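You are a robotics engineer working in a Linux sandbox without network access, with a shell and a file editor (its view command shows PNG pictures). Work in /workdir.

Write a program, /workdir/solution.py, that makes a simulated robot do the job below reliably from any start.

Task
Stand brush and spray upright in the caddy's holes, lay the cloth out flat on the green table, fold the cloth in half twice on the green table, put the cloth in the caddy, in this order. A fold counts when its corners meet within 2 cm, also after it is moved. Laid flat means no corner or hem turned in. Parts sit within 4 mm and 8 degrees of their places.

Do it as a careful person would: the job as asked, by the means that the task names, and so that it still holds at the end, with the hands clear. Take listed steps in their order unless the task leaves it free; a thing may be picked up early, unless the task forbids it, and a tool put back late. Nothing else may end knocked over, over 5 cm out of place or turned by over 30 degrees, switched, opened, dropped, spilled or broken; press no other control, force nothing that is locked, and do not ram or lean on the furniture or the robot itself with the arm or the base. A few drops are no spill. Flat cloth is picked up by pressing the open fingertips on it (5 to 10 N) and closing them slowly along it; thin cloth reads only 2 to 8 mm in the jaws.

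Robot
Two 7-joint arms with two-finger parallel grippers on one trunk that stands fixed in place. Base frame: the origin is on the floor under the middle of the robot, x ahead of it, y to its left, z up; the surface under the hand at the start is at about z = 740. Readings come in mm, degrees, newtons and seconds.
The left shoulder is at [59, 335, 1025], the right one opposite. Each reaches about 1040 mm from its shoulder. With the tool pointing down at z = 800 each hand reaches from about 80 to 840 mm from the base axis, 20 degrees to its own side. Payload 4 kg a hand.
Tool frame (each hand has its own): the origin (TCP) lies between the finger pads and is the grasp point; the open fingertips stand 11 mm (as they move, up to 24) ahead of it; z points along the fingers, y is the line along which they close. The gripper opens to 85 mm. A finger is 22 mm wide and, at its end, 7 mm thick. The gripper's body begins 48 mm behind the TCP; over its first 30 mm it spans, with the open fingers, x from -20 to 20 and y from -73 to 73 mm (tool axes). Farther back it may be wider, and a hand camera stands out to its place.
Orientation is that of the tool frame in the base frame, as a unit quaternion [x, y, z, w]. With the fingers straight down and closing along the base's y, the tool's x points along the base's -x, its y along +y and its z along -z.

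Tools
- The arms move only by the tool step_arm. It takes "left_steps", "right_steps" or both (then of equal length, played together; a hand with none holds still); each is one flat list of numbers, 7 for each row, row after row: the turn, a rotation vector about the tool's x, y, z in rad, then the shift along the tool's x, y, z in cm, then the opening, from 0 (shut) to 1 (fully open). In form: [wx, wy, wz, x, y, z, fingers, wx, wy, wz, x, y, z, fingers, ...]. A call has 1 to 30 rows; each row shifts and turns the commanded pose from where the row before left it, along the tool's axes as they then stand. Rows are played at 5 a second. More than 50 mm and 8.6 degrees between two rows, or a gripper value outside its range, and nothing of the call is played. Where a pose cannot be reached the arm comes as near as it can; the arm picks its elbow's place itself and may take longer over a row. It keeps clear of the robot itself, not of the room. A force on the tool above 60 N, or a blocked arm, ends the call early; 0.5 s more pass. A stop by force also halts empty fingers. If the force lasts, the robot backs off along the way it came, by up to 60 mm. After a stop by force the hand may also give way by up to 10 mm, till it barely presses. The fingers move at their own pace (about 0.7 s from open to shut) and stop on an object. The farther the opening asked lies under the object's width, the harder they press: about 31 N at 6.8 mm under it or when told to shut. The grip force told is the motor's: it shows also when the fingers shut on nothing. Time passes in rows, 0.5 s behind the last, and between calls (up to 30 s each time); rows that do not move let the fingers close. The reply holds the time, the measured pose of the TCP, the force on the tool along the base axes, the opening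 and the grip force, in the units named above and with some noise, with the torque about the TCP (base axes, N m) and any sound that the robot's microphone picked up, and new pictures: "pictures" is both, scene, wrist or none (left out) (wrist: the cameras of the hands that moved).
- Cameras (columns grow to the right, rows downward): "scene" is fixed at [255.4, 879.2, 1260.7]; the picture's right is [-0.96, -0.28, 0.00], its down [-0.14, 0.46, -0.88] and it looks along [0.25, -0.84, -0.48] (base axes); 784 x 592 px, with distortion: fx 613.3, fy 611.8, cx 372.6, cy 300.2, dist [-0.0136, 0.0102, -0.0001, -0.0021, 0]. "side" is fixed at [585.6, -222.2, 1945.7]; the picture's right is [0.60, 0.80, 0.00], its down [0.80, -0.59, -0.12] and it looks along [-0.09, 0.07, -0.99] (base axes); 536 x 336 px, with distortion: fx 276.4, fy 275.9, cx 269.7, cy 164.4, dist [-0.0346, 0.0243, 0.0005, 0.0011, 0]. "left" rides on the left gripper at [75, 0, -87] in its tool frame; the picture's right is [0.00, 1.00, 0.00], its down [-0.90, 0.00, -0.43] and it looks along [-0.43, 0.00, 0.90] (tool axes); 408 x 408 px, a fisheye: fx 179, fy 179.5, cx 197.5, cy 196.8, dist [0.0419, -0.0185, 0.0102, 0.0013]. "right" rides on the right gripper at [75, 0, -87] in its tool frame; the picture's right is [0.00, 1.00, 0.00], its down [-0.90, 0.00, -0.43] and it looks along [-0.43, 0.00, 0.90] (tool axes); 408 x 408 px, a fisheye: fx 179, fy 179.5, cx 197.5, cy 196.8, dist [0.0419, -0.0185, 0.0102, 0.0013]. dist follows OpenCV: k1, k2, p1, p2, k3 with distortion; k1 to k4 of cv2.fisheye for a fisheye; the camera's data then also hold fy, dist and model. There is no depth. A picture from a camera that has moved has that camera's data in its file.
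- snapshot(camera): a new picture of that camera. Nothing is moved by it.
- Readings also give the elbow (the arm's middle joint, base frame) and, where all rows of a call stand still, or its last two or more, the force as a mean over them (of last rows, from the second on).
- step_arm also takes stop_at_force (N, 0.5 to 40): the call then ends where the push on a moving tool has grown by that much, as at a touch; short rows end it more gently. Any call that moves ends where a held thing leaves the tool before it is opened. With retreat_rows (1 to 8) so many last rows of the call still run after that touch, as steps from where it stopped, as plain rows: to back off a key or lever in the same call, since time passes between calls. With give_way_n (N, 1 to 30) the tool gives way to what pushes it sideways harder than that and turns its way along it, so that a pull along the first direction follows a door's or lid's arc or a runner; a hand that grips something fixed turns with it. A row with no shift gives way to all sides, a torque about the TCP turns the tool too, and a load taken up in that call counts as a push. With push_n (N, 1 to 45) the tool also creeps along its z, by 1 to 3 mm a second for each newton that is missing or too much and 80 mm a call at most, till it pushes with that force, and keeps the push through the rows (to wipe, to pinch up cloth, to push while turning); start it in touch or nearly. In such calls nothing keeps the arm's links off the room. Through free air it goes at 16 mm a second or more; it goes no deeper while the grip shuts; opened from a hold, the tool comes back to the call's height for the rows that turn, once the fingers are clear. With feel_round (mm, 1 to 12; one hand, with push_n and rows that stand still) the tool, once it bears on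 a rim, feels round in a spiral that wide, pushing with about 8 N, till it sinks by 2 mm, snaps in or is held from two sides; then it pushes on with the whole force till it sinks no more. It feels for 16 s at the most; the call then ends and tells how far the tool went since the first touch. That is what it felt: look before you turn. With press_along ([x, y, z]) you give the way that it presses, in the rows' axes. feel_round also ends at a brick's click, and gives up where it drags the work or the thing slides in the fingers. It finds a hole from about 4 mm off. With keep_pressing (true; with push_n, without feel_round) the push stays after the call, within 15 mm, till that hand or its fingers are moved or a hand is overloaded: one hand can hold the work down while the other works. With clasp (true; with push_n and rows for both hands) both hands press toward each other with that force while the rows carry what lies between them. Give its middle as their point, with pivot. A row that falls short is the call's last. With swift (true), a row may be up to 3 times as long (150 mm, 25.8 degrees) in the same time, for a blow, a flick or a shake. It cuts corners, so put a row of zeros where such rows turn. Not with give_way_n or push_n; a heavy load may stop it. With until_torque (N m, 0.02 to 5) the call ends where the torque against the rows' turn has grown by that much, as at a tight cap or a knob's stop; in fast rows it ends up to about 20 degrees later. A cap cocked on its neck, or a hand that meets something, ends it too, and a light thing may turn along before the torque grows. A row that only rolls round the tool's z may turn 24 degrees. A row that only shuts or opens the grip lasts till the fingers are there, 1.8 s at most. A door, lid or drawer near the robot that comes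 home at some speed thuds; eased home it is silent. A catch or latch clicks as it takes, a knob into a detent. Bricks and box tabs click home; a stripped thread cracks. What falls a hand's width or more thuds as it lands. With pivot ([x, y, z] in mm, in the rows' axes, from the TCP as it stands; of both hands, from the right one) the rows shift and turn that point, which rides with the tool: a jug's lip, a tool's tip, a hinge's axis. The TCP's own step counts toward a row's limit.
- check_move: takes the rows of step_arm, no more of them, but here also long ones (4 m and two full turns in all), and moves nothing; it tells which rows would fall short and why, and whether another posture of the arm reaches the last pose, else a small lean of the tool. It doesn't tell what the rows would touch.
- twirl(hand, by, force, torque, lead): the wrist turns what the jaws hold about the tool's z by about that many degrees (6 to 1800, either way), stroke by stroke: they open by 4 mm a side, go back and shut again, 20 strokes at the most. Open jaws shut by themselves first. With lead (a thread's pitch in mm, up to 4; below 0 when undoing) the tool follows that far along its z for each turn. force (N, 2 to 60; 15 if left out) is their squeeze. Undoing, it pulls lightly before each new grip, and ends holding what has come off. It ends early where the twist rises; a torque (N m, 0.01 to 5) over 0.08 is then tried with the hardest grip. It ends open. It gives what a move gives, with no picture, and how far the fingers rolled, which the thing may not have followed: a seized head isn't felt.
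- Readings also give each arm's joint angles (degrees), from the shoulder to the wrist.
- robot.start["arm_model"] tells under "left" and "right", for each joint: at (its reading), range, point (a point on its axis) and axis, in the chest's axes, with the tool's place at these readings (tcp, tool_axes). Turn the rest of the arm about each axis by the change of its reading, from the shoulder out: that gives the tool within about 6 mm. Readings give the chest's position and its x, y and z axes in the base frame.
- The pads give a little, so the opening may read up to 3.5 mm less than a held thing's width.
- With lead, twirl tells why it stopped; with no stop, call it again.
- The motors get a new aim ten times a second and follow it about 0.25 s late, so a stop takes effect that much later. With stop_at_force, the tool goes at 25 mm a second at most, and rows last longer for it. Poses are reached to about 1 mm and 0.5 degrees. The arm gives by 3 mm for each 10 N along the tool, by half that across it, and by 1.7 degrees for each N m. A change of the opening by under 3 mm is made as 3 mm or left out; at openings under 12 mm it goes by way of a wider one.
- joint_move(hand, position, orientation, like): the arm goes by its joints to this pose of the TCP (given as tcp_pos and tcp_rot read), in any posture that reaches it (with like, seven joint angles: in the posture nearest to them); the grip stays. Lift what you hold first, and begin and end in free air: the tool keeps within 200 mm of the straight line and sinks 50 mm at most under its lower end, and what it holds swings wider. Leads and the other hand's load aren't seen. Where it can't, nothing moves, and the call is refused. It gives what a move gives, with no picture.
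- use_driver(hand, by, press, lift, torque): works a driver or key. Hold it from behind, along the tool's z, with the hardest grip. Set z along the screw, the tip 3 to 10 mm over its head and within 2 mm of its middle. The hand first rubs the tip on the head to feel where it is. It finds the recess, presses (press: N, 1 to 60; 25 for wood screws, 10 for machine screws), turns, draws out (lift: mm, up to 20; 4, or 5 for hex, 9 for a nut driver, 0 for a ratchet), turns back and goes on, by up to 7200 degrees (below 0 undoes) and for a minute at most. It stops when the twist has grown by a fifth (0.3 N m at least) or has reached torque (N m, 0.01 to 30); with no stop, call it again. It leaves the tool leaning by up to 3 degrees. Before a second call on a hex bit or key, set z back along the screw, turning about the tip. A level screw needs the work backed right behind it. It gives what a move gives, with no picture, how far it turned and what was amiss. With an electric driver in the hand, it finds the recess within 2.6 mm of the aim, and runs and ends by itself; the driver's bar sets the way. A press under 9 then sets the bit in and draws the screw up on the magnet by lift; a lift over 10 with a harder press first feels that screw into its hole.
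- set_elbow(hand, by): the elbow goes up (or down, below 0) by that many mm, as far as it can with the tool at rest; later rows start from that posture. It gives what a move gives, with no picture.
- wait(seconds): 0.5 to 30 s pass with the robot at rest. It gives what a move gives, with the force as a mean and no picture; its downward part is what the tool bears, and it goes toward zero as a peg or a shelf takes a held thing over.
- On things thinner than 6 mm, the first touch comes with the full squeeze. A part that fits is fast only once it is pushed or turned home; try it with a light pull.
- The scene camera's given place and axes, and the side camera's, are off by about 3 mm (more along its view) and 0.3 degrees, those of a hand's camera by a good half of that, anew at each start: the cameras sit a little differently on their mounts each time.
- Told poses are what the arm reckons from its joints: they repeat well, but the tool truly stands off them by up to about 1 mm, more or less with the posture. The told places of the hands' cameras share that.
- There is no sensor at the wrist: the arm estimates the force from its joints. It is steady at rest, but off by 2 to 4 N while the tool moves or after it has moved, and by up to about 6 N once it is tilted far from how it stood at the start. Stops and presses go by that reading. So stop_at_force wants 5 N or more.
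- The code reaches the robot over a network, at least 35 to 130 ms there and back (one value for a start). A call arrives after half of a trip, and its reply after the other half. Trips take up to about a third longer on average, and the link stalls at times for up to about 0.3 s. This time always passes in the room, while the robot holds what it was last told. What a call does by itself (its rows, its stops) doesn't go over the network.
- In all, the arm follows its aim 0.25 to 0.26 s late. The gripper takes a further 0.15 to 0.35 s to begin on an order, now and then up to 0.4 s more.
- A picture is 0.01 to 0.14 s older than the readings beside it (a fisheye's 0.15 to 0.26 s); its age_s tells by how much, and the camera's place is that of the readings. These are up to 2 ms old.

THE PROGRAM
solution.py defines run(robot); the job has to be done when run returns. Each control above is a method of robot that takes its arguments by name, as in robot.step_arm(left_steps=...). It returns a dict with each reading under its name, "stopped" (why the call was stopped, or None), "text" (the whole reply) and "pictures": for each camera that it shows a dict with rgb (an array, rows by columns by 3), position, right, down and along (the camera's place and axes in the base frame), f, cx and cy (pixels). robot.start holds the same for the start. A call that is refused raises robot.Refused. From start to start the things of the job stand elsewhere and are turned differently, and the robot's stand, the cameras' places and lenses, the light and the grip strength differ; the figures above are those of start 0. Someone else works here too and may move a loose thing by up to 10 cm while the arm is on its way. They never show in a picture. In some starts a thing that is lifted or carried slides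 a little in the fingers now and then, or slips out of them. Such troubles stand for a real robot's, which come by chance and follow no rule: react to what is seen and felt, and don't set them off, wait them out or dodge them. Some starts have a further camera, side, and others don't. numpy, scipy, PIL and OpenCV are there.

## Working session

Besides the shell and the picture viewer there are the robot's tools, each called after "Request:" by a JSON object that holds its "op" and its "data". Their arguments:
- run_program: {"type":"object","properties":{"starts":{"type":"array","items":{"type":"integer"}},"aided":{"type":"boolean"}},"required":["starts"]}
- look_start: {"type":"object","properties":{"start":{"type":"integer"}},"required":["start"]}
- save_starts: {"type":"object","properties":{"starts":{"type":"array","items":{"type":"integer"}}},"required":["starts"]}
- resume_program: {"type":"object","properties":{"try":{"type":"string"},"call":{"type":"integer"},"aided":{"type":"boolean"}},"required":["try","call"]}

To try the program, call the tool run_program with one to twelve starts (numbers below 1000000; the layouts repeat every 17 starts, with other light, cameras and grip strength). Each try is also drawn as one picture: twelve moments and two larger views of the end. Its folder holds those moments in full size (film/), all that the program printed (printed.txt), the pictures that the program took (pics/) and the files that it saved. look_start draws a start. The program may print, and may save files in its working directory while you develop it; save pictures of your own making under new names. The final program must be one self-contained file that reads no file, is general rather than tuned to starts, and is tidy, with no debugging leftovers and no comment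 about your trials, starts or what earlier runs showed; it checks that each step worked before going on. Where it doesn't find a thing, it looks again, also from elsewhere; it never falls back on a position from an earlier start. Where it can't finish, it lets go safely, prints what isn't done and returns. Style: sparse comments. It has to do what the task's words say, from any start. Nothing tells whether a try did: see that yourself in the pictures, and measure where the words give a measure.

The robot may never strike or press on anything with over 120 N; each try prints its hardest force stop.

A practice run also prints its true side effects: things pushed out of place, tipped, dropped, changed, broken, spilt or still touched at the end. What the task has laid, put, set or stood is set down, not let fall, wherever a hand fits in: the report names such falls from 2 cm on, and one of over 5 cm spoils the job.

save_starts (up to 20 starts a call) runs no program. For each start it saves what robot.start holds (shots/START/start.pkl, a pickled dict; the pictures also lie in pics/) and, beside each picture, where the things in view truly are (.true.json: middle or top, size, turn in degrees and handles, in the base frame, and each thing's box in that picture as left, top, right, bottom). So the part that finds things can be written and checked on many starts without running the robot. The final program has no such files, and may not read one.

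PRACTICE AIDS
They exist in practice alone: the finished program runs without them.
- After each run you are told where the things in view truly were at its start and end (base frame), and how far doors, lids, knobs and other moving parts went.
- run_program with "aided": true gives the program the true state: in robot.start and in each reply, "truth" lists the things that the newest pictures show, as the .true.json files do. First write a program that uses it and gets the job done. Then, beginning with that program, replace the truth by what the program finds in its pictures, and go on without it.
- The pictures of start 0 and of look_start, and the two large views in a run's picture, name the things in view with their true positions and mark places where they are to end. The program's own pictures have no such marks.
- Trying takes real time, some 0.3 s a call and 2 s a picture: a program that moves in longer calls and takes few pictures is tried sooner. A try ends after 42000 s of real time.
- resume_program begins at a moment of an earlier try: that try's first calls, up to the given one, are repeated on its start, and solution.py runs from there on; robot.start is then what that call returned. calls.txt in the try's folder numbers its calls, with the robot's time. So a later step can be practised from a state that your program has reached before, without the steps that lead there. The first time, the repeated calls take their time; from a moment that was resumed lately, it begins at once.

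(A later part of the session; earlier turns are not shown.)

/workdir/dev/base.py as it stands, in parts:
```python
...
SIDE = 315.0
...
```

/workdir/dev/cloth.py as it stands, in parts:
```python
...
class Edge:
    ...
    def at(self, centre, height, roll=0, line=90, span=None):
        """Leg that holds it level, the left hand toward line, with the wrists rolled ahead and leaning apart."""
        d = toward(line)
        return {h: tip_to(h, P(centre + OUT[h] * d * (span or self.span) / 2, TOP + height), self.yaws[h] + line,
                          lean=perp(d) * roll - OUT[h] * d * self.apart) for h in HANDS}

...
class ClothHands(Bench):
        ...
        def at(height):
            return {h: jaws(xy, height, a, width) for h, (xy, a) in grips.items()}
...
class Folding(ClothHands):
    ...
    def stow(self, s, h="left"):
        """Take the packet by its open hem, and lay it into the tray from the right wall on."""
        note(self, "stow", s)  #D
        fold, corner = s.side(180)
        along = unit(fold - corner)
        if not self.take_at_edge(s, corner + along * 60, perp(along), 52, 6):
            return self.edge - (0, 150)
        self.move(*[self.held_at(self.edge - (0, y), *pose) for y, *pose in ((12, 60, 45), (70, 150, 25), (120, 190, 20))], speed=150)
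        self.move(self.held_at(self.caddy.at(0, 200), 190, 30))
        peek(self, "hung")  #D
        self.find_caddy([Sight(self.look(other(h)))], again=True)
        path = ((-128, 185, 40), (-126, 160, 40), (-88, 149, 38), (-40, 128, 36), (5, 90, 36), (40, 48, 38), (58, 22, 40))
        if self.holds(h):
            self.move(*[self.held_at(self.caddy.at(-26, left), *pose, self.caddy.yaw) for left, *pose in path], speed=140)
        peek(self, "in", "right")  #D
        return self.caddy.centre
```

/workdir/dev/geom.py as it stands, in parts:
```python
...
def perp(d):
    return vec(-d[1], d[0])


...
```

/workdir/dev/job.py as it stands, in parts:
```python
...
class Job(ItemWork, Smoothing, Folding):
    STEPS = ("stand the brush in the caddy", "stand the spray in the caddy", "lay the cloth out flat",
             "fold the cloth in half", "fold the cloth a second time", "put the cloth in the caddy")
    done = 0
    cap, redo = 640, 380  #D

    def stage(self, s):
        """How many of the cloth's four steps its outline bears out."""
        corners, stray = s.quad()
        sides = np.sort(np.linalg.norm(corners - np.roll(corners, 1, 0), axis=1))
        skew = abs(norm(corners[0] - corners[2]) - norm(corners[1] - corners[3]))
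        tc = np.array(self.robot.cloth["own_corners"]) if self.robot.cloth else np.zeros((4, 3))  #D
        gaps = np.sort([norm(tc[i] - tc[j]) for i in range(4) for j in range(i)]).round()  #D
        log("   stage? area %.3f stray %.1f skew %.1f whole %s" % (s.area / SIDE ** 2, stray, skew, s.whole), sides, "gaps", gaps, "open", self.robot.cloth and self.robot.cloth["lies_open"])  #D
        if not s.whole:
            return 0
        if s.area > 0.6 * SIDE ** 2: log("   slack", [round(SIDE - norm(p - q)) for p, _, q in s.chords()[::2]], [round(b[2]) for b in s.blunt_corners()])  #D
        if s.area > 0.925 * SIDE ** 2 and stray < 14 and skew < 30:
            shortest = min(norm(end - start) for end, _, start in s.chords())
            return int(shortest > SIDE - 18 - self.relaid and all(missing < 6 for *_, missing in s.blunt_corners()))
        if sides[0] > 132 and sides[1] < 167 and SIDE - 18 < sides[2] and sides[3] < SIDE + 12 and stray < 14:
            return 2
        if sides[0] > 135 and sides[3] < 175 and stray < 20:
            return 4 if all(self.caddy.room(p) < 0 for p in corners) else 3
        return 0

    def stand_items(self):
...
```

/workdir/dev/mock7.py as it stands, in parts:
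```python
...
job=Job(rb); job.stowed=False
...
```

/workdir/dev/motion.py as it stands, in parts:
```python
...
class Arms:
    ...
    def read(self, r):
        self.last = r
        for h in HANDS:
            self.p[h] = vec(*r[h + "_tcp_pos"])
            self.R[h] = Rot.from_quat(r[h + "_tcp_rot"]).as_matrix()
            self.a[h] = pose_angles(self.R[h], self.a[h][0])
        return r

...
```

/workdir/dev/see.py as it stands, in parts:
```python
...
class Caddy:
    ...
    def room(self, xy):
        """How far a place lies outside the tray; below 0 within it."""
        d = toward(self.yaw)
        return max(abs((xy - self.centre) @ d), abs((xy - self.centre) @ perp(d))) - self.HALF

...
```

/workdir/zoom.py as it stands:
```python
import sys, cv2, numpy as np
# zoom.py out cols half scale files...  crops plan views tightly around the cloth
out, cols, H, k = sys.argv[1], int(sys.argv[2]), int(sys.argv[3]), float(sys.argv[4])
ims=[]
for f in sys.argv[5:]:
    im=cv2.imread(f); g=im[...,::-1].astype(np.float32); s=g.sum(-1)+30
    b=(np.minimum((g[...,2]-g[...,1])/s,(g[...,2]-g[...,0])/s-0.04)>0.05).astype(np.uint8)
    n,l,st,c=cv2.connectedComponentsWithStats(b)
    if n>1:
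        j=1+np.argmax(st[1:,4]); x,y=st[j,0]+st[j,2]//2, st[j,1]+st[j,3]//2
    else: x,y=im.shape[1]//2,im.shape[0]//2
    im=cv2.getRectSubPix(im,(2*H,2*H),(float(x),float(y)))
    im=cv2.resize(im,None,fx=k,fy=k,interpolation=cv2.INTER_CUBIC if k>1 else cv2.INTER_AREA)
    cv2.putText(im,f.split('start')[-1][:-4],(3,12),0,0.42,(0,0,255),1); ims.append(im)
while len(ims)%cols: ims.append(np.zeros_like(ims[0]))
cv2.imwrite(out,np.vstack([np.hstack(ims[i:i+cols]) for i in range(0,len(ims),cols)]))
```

View /workdir/runs/044_start76/tiles.png

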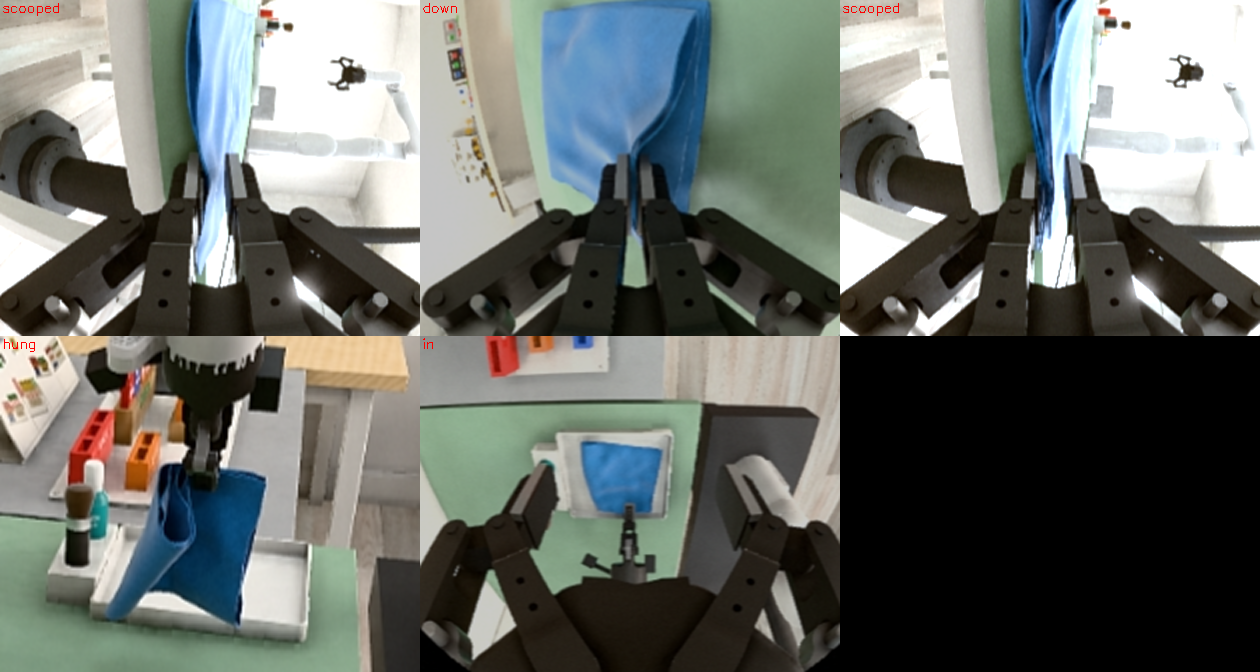

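```bash
cd /workdir; python3 zoom.py /tmp/z.png 3 130 2 runs/044_start76/03_stow.png runs/044_start76/04_overhang.png runs/044_start76/05_end.png; ls runs/044_start76/film
```

```text
00_231s.png
01_245s.png
02_245s.png
03_259s.png
04_275s.png
05_291s.png
06_291s.png
07_308s.png
08_323s.png
09_343s.png
10_343s.png
11_345s.png
```

View /tmp/z.png

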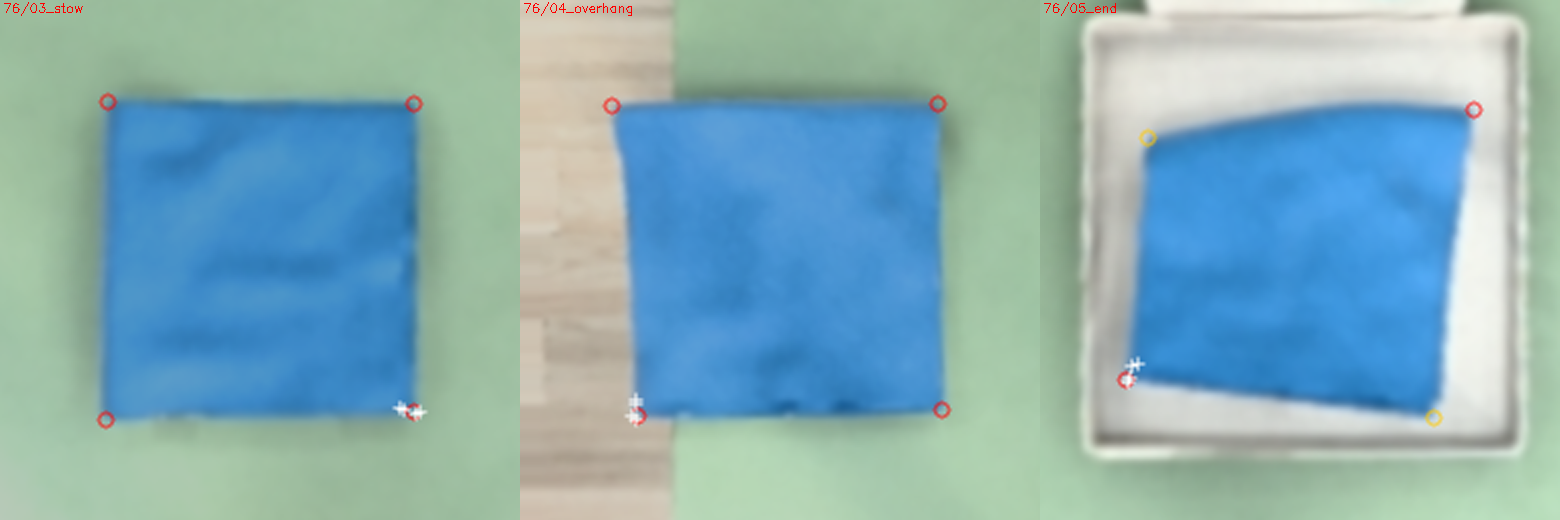

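View /workdir/runs/044_start76/film.png

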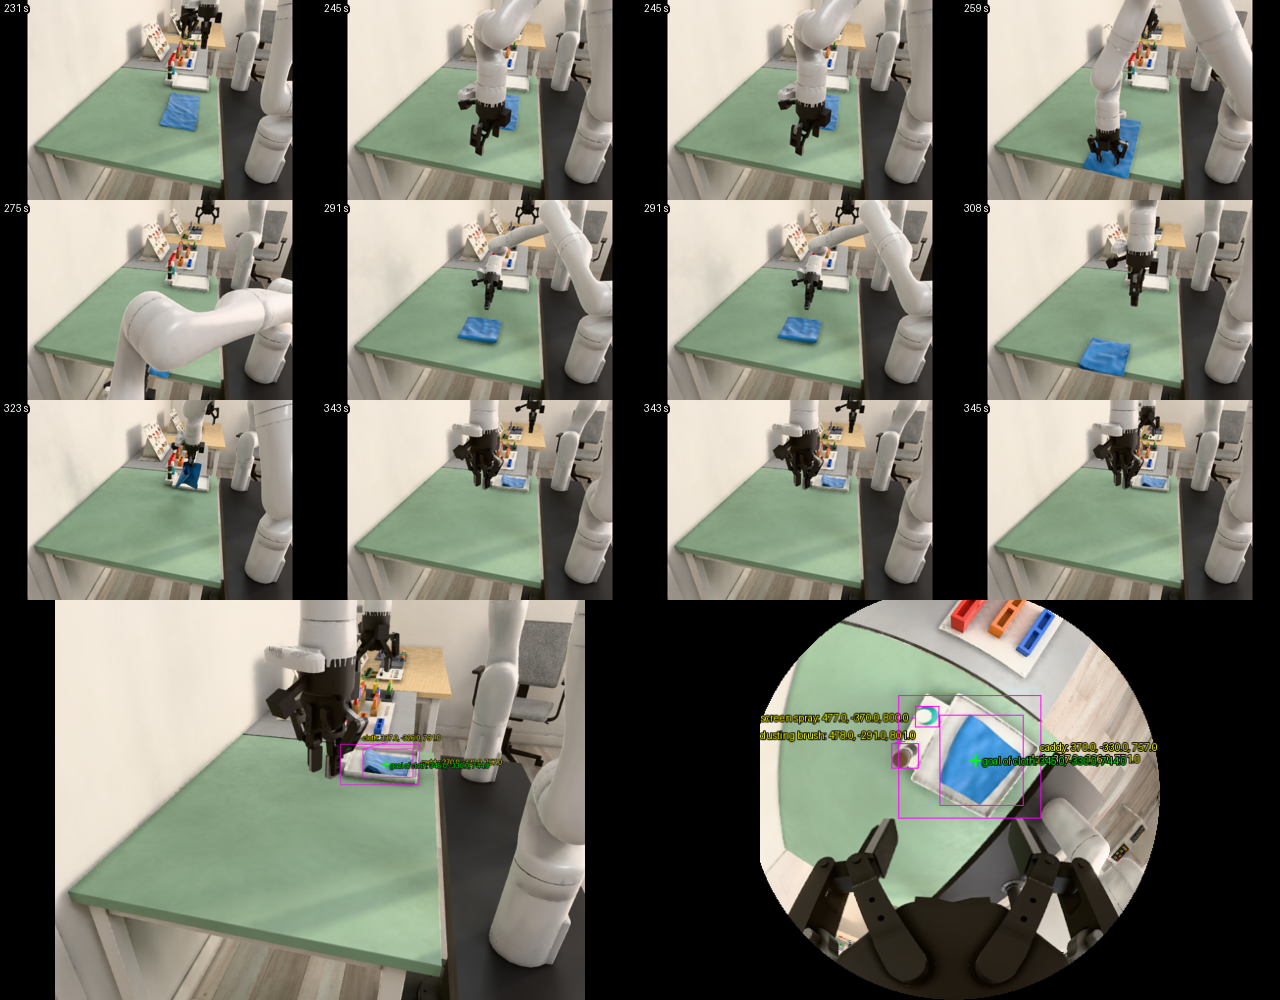

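```bash
cd /workdir; python3 - <<'EOF'
p='/workdir/dev/cloth.py'; s=open(p).read()
s=s.replace("corner + along * 60, perp(along), 52, 6)","corner + along * 70, perp(along), 66, 6)")
s=s.replace("self.caddy.at(-26, left)","self.caddy.at(-10, left)")
open(p,'w').write(s)
p='/workdir/dev/job.py'; s=open(p).read()
s=s.replace('''        if sides[0] > 135 and sides[3] < 175 and stray < 20:
            return 4 if all(self.caddy.room(p) < 0 for p in corners) else 3
        return 0
''','''        if s.area > 0.2 * SIDE ** 2 and sides[3] < 178 and all(self.caddy.room(p) < 0 for p in corners):
            return 4
        return 3 * (sides[0] > 135 and sides[3] < 175 and stray < 20)
''')
s=s.replace("sides[0] > 132 and sides[1] < 167 and SIDE - 18 < sides[2] and sides[3] < SIDE + 12 and stray < 14","sides[0] > 132 and sides[1] < 169 and SIDE - 18 < sides[2] and sides[3] < SIDE + 16 and stray < 14")
s=s.replace("cap, redo = 640, 380","cap, redo = 600, 390")
open(p,'w').write(s)
EOF
./mk.sh base.py motion.py geom.py shape.py see.py hang.py dbg.py hands.py items.py cloth.py job.py; python3 dev/mock7.py 5 a; python3 dev/mock7.py 11 s; mkdir -p dev/old/r045; cp dev/{base,motion,geom,shape,see,hang,dbg,hands,items,cloth,job}.py dev/old/r045/
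```

```text
ok
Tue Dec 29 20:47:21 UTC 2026
table [535.0, -140.0, 740.0] t 216.4
first hang tent wipe relay-1 wipe halve quarter overhang stow overhang end4 
table [635.0, -90.0, 740.0] t 214.2
first hang tent wipe relay1 wipe halve quarter overhang JOINT MOVE left [ 53.  58. 125. 103. -48. 110.   9.] stow overhang end4 
```

Request:
{"op": "run_program", "data": {"starts": [89,90,92,93,94,96,97,98,99,100,103,104], "aided": true}}

```text
start 89: the program ran to its end; ended at 405 s after 179 calls; force stops 0; side effects: sc cloth is still touched; picture: runs/045_start89/film.png
truly, at the start (base frame, mm): dusting brush middle [684.0, -301.0, 797.0], turned -130.0 degrees; screen spray middle [658.0, -238.0, 796.0], turned 8.0 degrees; cloth middle [482.0, 248.0, 760.0], its own corners [[551.0, 153.0, 741.0], [495.0, 221.0, 741.0], [380.0, 277.0, 741.0], [525.0, 204.0, 772.0]], 19% lying open; green table top [585.0, -40.0, 740.0], turned -90.0 degrees; caddy top [395.0, -330.0, 744.0], turned -90.0 degrees; spam tile middle [550.0, -798.0, 811.0], turned -90.0 degrees; fake review tile middle [475.0, -829.0, 789.0], turned -90.0 degrees; complaint tile middle [550.0, -860.0, 811.0], turned -90.0 degrees; spam tile middle [475.0, -891.0, 789.0], turned -90.0 degrees; fake review tile middle [550.0, -922.0, 811.0], turned -90.0 degrees; complaint tile middle [475.0, -953.0, 789.0], turned -90.0 degrees; spam tile middle [550.0, -984.0, 811.0], turned -90.0 degrees; caddy middle [420.0, -330.0, 757.0], turned -90.0 degrees
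truly, at the end (base frame, mm): dusting brush middle [527.0, -290.0, 801.0], turned -141.0 degrees; screen spray middle [528.0, -371.0, 800.0], turned 7.0 degrees; cloth middle [422.0, -290.0, 915.0], its own corners [[401.0, -332.0, 748.0], [442.0, -333.0, 752.0], [430.0, -243.0, 967.0], [477.0, -292.0, 961.0]], 11% lying open; green table top [585.0, -40.0, 740.0], turned -90.0 degrees; caddy top [395.0, -330.0, 744.0], turned -90.0 degrees; caddy middle [420.0, -330.0, 757.0], turned -90.0 degrees
Stopped, as the cloth is out of reach. Not done: lay the cloth out flat; fold the cloth in half; fold the cloth a second time; put the cloth in the caddy.

start 90: the program ran to its end; ended at 640 s after 309 calls; force stops 0; side effects: none; picture: runs/045_start90/film.png
truly, at the start (base frame, mm): dusting brush middle [592.0, -371.0, 797.0], turned -52.0 degrees; screen spray middle [670.0, -396.0, 796.0], turned -154.0 degrees; cloth middle [345.0, 129.0, 759.0], its own corners [[454.0, 98.0, 741.0], [362.0, 95.0, 741.0], [263.0, 104.0, 741.0], [406.0, 128.0, 770.0]], 21% lying open; green table top [535.0, -140.0, 740.0], turned -90.0 degrees; caddy top [345.0, -430.0, 744.0], turned -90.0 degrees; caddy middle [370.0, -430.0, 757.0], turned -90.0 degrees
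truly, at the end (base frame, mm): dusting brush middle [479.0, -389.0, 801.0], turned -92.0 degrees; screen spray middle [478.0, -469.0, 800.0], turned -154.0 degrees; cloth middle [350.0, -429.0, 748.0], its own corners [[272.0, -350.0, 747.0], [276.0, -356.0, 752.0], [277.0, -362.0, 758.0], [279.0, -351.0, 745.0]], 26% lying open; green table top [535.0, -140.0, 740.0], turned -90.0 degrees; caddy top [346.0, -429.0, 744.0], turned -90.0 degrees; caddy middle [371.0, -429.0, 757.0], turned -90.0 degrees
truly, parts that move: door lever turns from 0 (shut) to 40 (open) degrees: -0 at the start, -0 to -0 on the way, -0 at the end

start 92: the program ran to its end; ended at 608 s after 280 calls; force stops 0; side effects: sc cloth is still touched; picture: runs/045_start92/film.png
truly, at the start (base frame, mm): dusting brush middle [720.0, -318.0, 797.0], turned 94.0 degrees; screen spray middle [683.0, -422.0, 796.0], turned 70.0 degrees; cloth middle [488.0, 274.0, 758.0], its own corners [[577.0, 211.0, 741.0], [493.0, 225.0, 741.0], [390.0, 318.0, 741.0], [562.0, 260.0, 741.0]], 18% lying open; green table top [585.0, -40.0, 740.0], turned -90.0 degrees; caddy top [395.0, -330.0, 744.0], turned -90.0 degrees; spam tile middle [550.0, -798.0, 811.0], turned -90.0 degrees; fake review tile middle [475.0, -829.0, 789.0], turned -90.0 degrees; complaint tile middle [550.0, -860.0, 811.0], turned -90.0 degrees; spam tile middle [475.0, -891.0, 789.0], turned -90.0 degrees; fake review tile middle [550.0, -922.0, 811.0], turned -90.0 degrees; complaint tile middle [475.0, -953.0, 789.0], turned -90.0 degrees; spam tile middle [550.0, -984.0, 811.0], turned -90.0 degrees; caddy middle [420.0, -330.0, 757.0], turned -90.0 degrees
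truly, at the end (base frame, mm): dusting brush middle [528.0, -290.0, 801.0], turned 94.0 degrees; screen spray middle [528.0, -371.0, 800.0], turned 71.0 degrees; cloth middle [382.0, 326.0, 879.0], its own corners [[441.0, 340.0, 838.0], [284.0, 278.0, 741.0], [377.0, 365.0, 793.0], [363.0, 348.0, 1071.0]], 18% lying open; green table top [585.0, -40.0, 740.0], turned -90.0 degrees; caddy top [395.0, -330.0, 744.0], turned -90.0 degrees; caddy middle [420.0, -330.0, 757.0], turned -90.0 degrees
Stopped, as cap. Not done: lay the cloth out flat; fold the cloth in half; fold the cloth a second time; put the cloth in the caddy.

start 93: the program ran to its end; ended at 582 s after 281 calls; force stops 0; side effects: none; picture: runs/045_start93/film.png
truly, at the start (base frame, mm): dusting brush middle [641.0, -311.0, 797.0], turned 104.0 degrees; screen spray middle [573.0, -242.0, 796.0], turned 64.0 degrees; cloth middle [437.0, 295.0, 757.0], its own corners [[518.0, 209.0, 742.0], [454.0, 243.0, 741.0], [328.0, 385.0, 741.0], [485.0, 253.0, 759.0]], 22% lying open; green table top [535.0, -40.0, 740.0], turned -90.0 degrees; caddy top [345.0, -330.0, 744.0], turned -90.0 degrees; caddy middle [370.0, -330.0, 757.0], turned -90.0 degrees
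truly, at the end (base frame, mm): dusting brush middle [478.0, -290.0, 801.0], turned 105.0 degrees; screen spray middle [478.0, -369.0, 800.0], turned 84.0 degrees; cloth middle [344.0, -322.0, 748.0], its own corners [[270.0, -246.0, 757.0], [270.0, -245.0, 753.0], [268.0, -247.0, 745.0], [275.0, -249.0, 758.0]], 26% lying open; green table top [535.0, -40.0, 740.0], turned -90.0 degrees; caddy top [345.0, -330.0, 744.0], turned -90.0 degrees; caddy middle [370.0, -330.0, 757.0], turned -90.0 degrees
truly, parts that move: door lever turns from 0 (shut) to 40 (open) degrees: -0 at the start, -0 to -0 on the way, -0 at the end

start 94: the program ran to its end; ended at 621 s after 286 calls; force stops 0; side effects: none; picture: runs/045_start94/film.png
truly, at the start (base frame, mm): dusting brush middle [641.0, -180.0, 797.0], turned 11.0 degrees; screen spray middle [553.0, -385.0, 796.0], turned 91.0 degrees; cloth middle [441.0, 186.0, 758.0], its own corners [[492.0, 69.0, 743.0], [455.0, 155.0, 741.0], [356.0, 226.0, 745.0], [345.0, 202.0, 741.0]], 22% lying open; green table top [535.0, -40.0, 740.0], turned -90.0 degrees; caddy top [345.0, -330.0, 744.0], turned -90.0 degrees; caddy middle [370.0, -330.0, 757.0], turned -90.0 degrees
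truly, at the end (base frame, mm): dusting brush middle [479.0, -289.0, 801.0], turned 11.0 degrees; screen spray middle [478.0, -370.0, 800.0], turned 90.0 degrees; cloth middle [433.0, 4.0, 743.0], its own corners [[282.0, 158.0, 741.0], [575.0, 163.0, 741.0], [589.0, -149.0, 741.0], [285.0, -155.0, 741.0]], 96% lying open; green table top [535.0, -40.0, 740.0], turned -90.0 degrees; caddy top [345.0, -330.0, 744.0], turned -90.0 degrees; caddy middle [370.0, -330.0, 757.0], turned -90.0 degrees
Stopped, as cap. Not done: lay the cloth out flat; fold the cloth in half; fold the cloth a second time; put the cloth in the caddy.

start 96: the program ran to its end; ended at 686 s after 336 calls; force stops 0; side effects: none; picture: runs/045_start96/film.png
truly, at the start (base frame, mm): dusting brush middle [723.0, -473.0, 797.0], turned -79.0 degrees; screen spray middle [576.0, -160.0, 796.0], turned 149.0 degrees; cloth middle [518.0, 238.0, 762.0], its own corners [[616.0, 194.0, 743.0], [528.0, 211.0, 741.0], [440.0, 223.0, 745.0], [588.0, 198.0, 758.0]], 19% lying open; green table top [635.0, -90.0, 740.0], turned -90.0 degrees; caddy top [445.0, -380.0, 744.0], turned -90.0 degrees; fake review tile middle [525.0, -879.0, 789.0], turned -90.0 degrees; spam tile middle [600.0, -848.0, 811.0], turned -90.0 degrees; spam tile middle [525.0, -941.0, 789.0], turned -90.0 degrees; complaint tile middle [600.0, -910.0, 811.0], turned -90.0 degrees; fake review tile middle [600.0, -972.0, 811.0], turned -90.0 degrees; complaint tile middle [525.0, -1003.0, 789.0], turned -90.0 degrees; caddy middle [470.0, -380.0, 757.0], turned -90.0 degrees
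truly, at the end (base frame, mm): dusting brush middle [578.0, -339.0, 801.0], turned -80.0 degrees; screen spray middle [578.0, -419.0, 800.0], turned 147.0 degrees; cloth middle [447.0, -373.0, 749.0], its own corners [[377.0, -292.0, 745.0], [378.0, -301.0, 757.0], [377.0, -297.0, 752.0], [374.0, -292.0, 750.0]], 26% lying open; green table top [635.0, -90.0, 740.0], turned -90.0 degrees; caddy top [445.0, -379.0, 744.0], turned -90.0 degrees; caddy middle [470.0, -379.0, 757.0], turned -90.0 degrees

start 97: the program ran to its end; ended at 50 s after 37 calls; force stops 0; side effects: none; picture: runs/045_start97/film.png
truly, at the start (base frame, mm): dusting brush middle [755.0, -209.0, 797.0], turned 45.0 degrees; screen spray middle [604.0, -255.0, 796.0], turned 133.0 degrees; cloth middle [339.0, 197.0, 759.0], its own corners [[433.0, 142.0, 741.0], [360.0, 154.0, 741.0], [239.0, 211.0, 745.0], [413.0, 182.0, 767.0]], 20% lying open; green table top [535.0, -40.0, 740.0], turned -90.0 degrees; caddy top [345.0, -330.0, 744.0], turned -90.0 degrees; caddy middle [370.0, -330.0, 757.0], turned -90.0 degrees
truly, at the end (base frame, mm): dusting brush middle [479.0, -291.0, 801.0], turned -7.0 degrees; screen spray middle [604.0, -255.0, 796.0], turned 133.0 degrees; cloth middle [339.0, 197.0, 759.0], its own corners [[433.0, 142.0, 741.0], [360.0, 154.0, 741.0], [239.0, 211.0, 745.0], [413.0, 182.0, 767.0]], 20% lying open; green table top [535.0, -40.0, 740.0], turned -90.0 degrees; caddy top [346.0, -330.0, 744.0], turned -90.0 degrees; caddy middle [371.0, -330.0, 757.0], turned -90.0 degrees
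Stopped, as the brush is not to be seen. Not done: stand the brush in the caddy; stand the spray in the caddy; lay the cloth out flat; fold the cloth in half; fold the cloth a second time; put the cloth in the caddy.

start 98: the program ran to its end; ended at 441 s after 219 calls; force stops 0; side effects: none; picture: runs/045_start98/film.png
truly, at the start (base frame, mm): dusting brush middle [662.0, -247.0, 797.0], turned 139.0 degrees; screen spray middle [769.0, -431.0, 796.0], turned -50.0 degrees; cloth middle [489.0, 192.0, 760.0], its own corners [[577.0, 162.0, 741.0], [493.0, 193.0, 741.0], [431.0, 148.0, 741.0], [575.0, 160.0, 743.0]], 18% lying open; green table top [585.0, -90.0, 740.0], turned -90.0 degrees; caddy top [395.0, -380.0, 744.0], turned -90.0 degrees; fake review tile middle [475.0, -879.0, 789.0], turned -90.0 degrees; spam tile middle [550.0, -848.0, 811.0], turned -90.0 degrees; complaint tile middle [550.0, -910.0, 811.0], turned -90.0 degrees; spam tile middle [475.0, -941.0, 789.0], turned -90.0 degrees; fake review tile middle [550.0, -972.0, 811.0], turned -90.0 degrees; complaint tile middle [475.0, -1003.0, 789.0], turned -90.0 degrees; caddy middle [420.0, -380.0, 757.0], turned -90.0 degrees
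truly, at the end (base frame, mm): dusting brush middle [528.0, -339.0, 801.0], turned 139.0 degrees; screen spray middle [528.0, -419.0, 800.0], turned -5.0 degrees; cloth middle [395.0, -371.0, 749.0], its own corners [[320.0, -294.0, 745.0], [325.0, -293.0, 746.0], [323.0, -295.0, 750.0], [328.0, -300.0, 754.0]], 25% lying open; green table top [585.0, -90.0, 740.0], turned -90.0 degrees; caddy top [395.0, -380.0, 744.0], turned -90.0 degrees; caddy middle [420.0, -380.0, 757.0], turned -90.0 degrees
truly, parts that move: door lever turns from 0 (shut) to 40 (open) degrees: -0 at the start, -0 to -0 on the way, -0 at the end

start 99: the program ran to its end; ended at 562 s after 267 calls; force stops 0; side effects: none; picture: runs/045_start99/film.png
truly, at the start (base frame, mm): dusting brush middle [618.0, -302.0, 797.0], turned -117.0 degrees; screen spray middle [629.0, -483.0, 796.0], turned 160.0 degrees; cloth middle [357.0, 169.0, 758.0], its own corners [[446.0, 123.0, 741.0], [355.0, 143.0, 741.0], [292.0, 143.0, 749.0], [425.0, 87.0, 741.0]], 21% lying open; green table top [535.0, -90.0, 740.0], turned -90.0 degrees; caddy top [345.0, -380.0, 744.0], turned -90.0 degrees; caddy middle [370.0, -380.0, 757.0], turned -90.0 degrees
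truly, at the end (base frame, mm): dusting brush middle [478.0, -340.0, 801.0], turned -117.0 degrees; screen spray middle [477.0, -421.0, 800.0], turned 161.0 degrees; cloth middle [352.0, -375.0, 749.0], its own corners [[270.0, -295.0, 745.0], [300.0, -305.0, 749.0], [288.0, -303.0, 762.0], [278.0, -295.0, 746.0]], 26% lying open; green table top [535.0, -90.0, 740.0], turned -90.0 degrees; caddy top [345.0, -380.0, 744.0], turned -90.0 degrees; caddy middle [370.0, -380.0, 757.0], turned -90.0 degrees
truly, parts that move: door lever turns from 0 (shut) to 40 (open) degrees: -0 at the start, -0 to -0 on the way, -0 at the end

start 100: the program ran to its end; ended at 417 s after 219 calls; force stops 0; side effects: none; picture: runs/045_start100/film.png
truly, at the start (base frame, mm): dusting brush middle [623.0, -337.0, 797.0], turned 111.0 degrees; screen spray middle [591.0, -193.0, 796.0], turned 148.0 degrees; cloth middle [383.0, 268.0, 760.0], its own corners [[466.0, 196.0, 741.0], [393.0, 218.0, 741.0], [302.0, 306.0, 741.0], [442.0, 239.0, 767.0]], 18% lying open; green table top [535.0, 10.0, 740.0], turned -90.0 degrees; caddy top [345.0, -280.0, 744.0], turned -90.0 degrees; caddy middle [370.0, -280.0, 757.0], turned -90.0 degrees
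truly, at the end (base frame, mm): dusting brush middle [478.0, -240.0, 801.0], turned 110.0 degrees; screen spray middle [478.0, -320.0, 800.0], turned 146.0 degrees; cloth middle [344.0, -273.0, 748.0], its own corners [[275.0, -198.0, 753.0], [269.0, -198.0, 745.0], [274.0, -196.0, 747.0], [272.0, -195.0, 748.0]], 26% lying open; green table top [535.0, 10.0, 740.0], turned -90.0 degrees; caddy top [345.0, -280.0, 744.0], turned -90.0 degrees; caddy middle [370.0, -280.0, 757.0], turned -90.0 degrees

start 103: the program ran to its end; ended at 695 s after 314 calls; force stops 0; side effects: none; picture: runs/045_start103/film.png
truly, at the start (base frame, mm): dusting brush middle [650.0, -321.0, 797.0], turned 13.0 degrees; screen spray middle [537.0, -112.0, 796.0], turned 64.0 degrees; cloth middle [494.0, 246.0, 760.0], its own corners [[580.0, 186.0, 743.0], [504.0, 200.0, 741.0], [405.0, 323.0, 741.0], [544.0, 233.0, 783.0]], 16% lying open; green table top [585.0, 10.0, 740.0], turned -90.0 degrees; caddy top [395.0, -280.0, 744.0], turned -90.0 degrees; caddy middle [420.0, -280.0, 757.0], turned -90.0 degrees
truly, at the end (base frame, mm): dusting brush middle [527.0, -240.0, 801.0], turned 13.0 degrees; screen spray middle [527.0, -320.0, 800.0], turned 63.0 degrees; cloth middle [405.0, 53.0, 749.0], its own corners [[329.0, -147.0, 744.0], [444.0, 36.0, 744.0], [341.0, 264.0, 744.0], [467.0, 47.0, 741.0]], 40% lying open; green table top [585.0, 10.0, 740.0], turned -90.0 degrees; caddy top [395.0, -280.0, 744.0], turned -90.0 degrees; caddy middle [420.0, -280.0, 757.0], turned -90.0 degrees
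Stopped, as cap. Not done: lay the cloth out flat; fold the cloth in half; fold the cloth a second time; put the cloth in the caddy.

start 104: the program ran to its end; ended at 420 s after 197 calls; force stops 0; side effects: none; picture: runs/045_start104/film.png
truly, at the start (base frame, mm): dusting brush middle [691.0, -323.0, 797.0], turned 106.0 degrees; screen spray middle [584.0, -273.0, 796.0], turned -128.0 degrees; cloth middle [497.0, 200.0, 756.0], its own corners [[593.0, 172.0, 742.0], [503.0, 159.0, 741.0], [396.0, 245.0, 741.0], [568.0, 209.0, 741.0]], 18% lying open; green table top [535.0, -40.0, 740.0], turned -90.0 degrees; caddy top [345.0, -330.0, 744.0], turned -90.0 degrees; spam tile middle [500.0, -798.0, 811.0], turned -90.0 degrees; fake review tile middle [425.0, -829.0, 789.0], turned -90.0 degrees; complaint tile middle [500.0, -860.0, 811.0], turned -90.0 degrees; spam tile middle [425.0, -891.0, 789.0], turned -90.0 degrees; fake review tile middle [500.0, -922.0, 811.0], turned -90.0 degrees; complaint tile middle [425.0, -953.0, 789.0], turned -90.0 degrees; spam tile middle [500.0, -984.0, 811.0], turned -90.0 degrees; caddy middle [370.0, -330.0, 757.0], turned -90.0 degrees; leaflet middle [714.0, -885.0, 873.0], turned -90.0 degrees
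truly, at the end (base frame, mm): dusting brush middle [478.0, -290.0, 801.0], turned 97.0 degrees; screen spray middle [478.0, -371.0, 800.0], turned -128.0 degrees; cloth middle [344.0, -323.0, 750.0], its own corners [[272.0, -240.0, 746.0], [282.0, -256.0, 759.0], [276.0, -247.0, 750.0], [274.0, -240.0, 748.0]], 25% lying open; green table top [535.0, -40.0, 740.0], turned -90.0 degrees; caddy top [345.0, -330.0, 744.0], turned -90.0 degrees; caddy middle [370.0, -330.0, 757.0], turned -90.0 degrees
```

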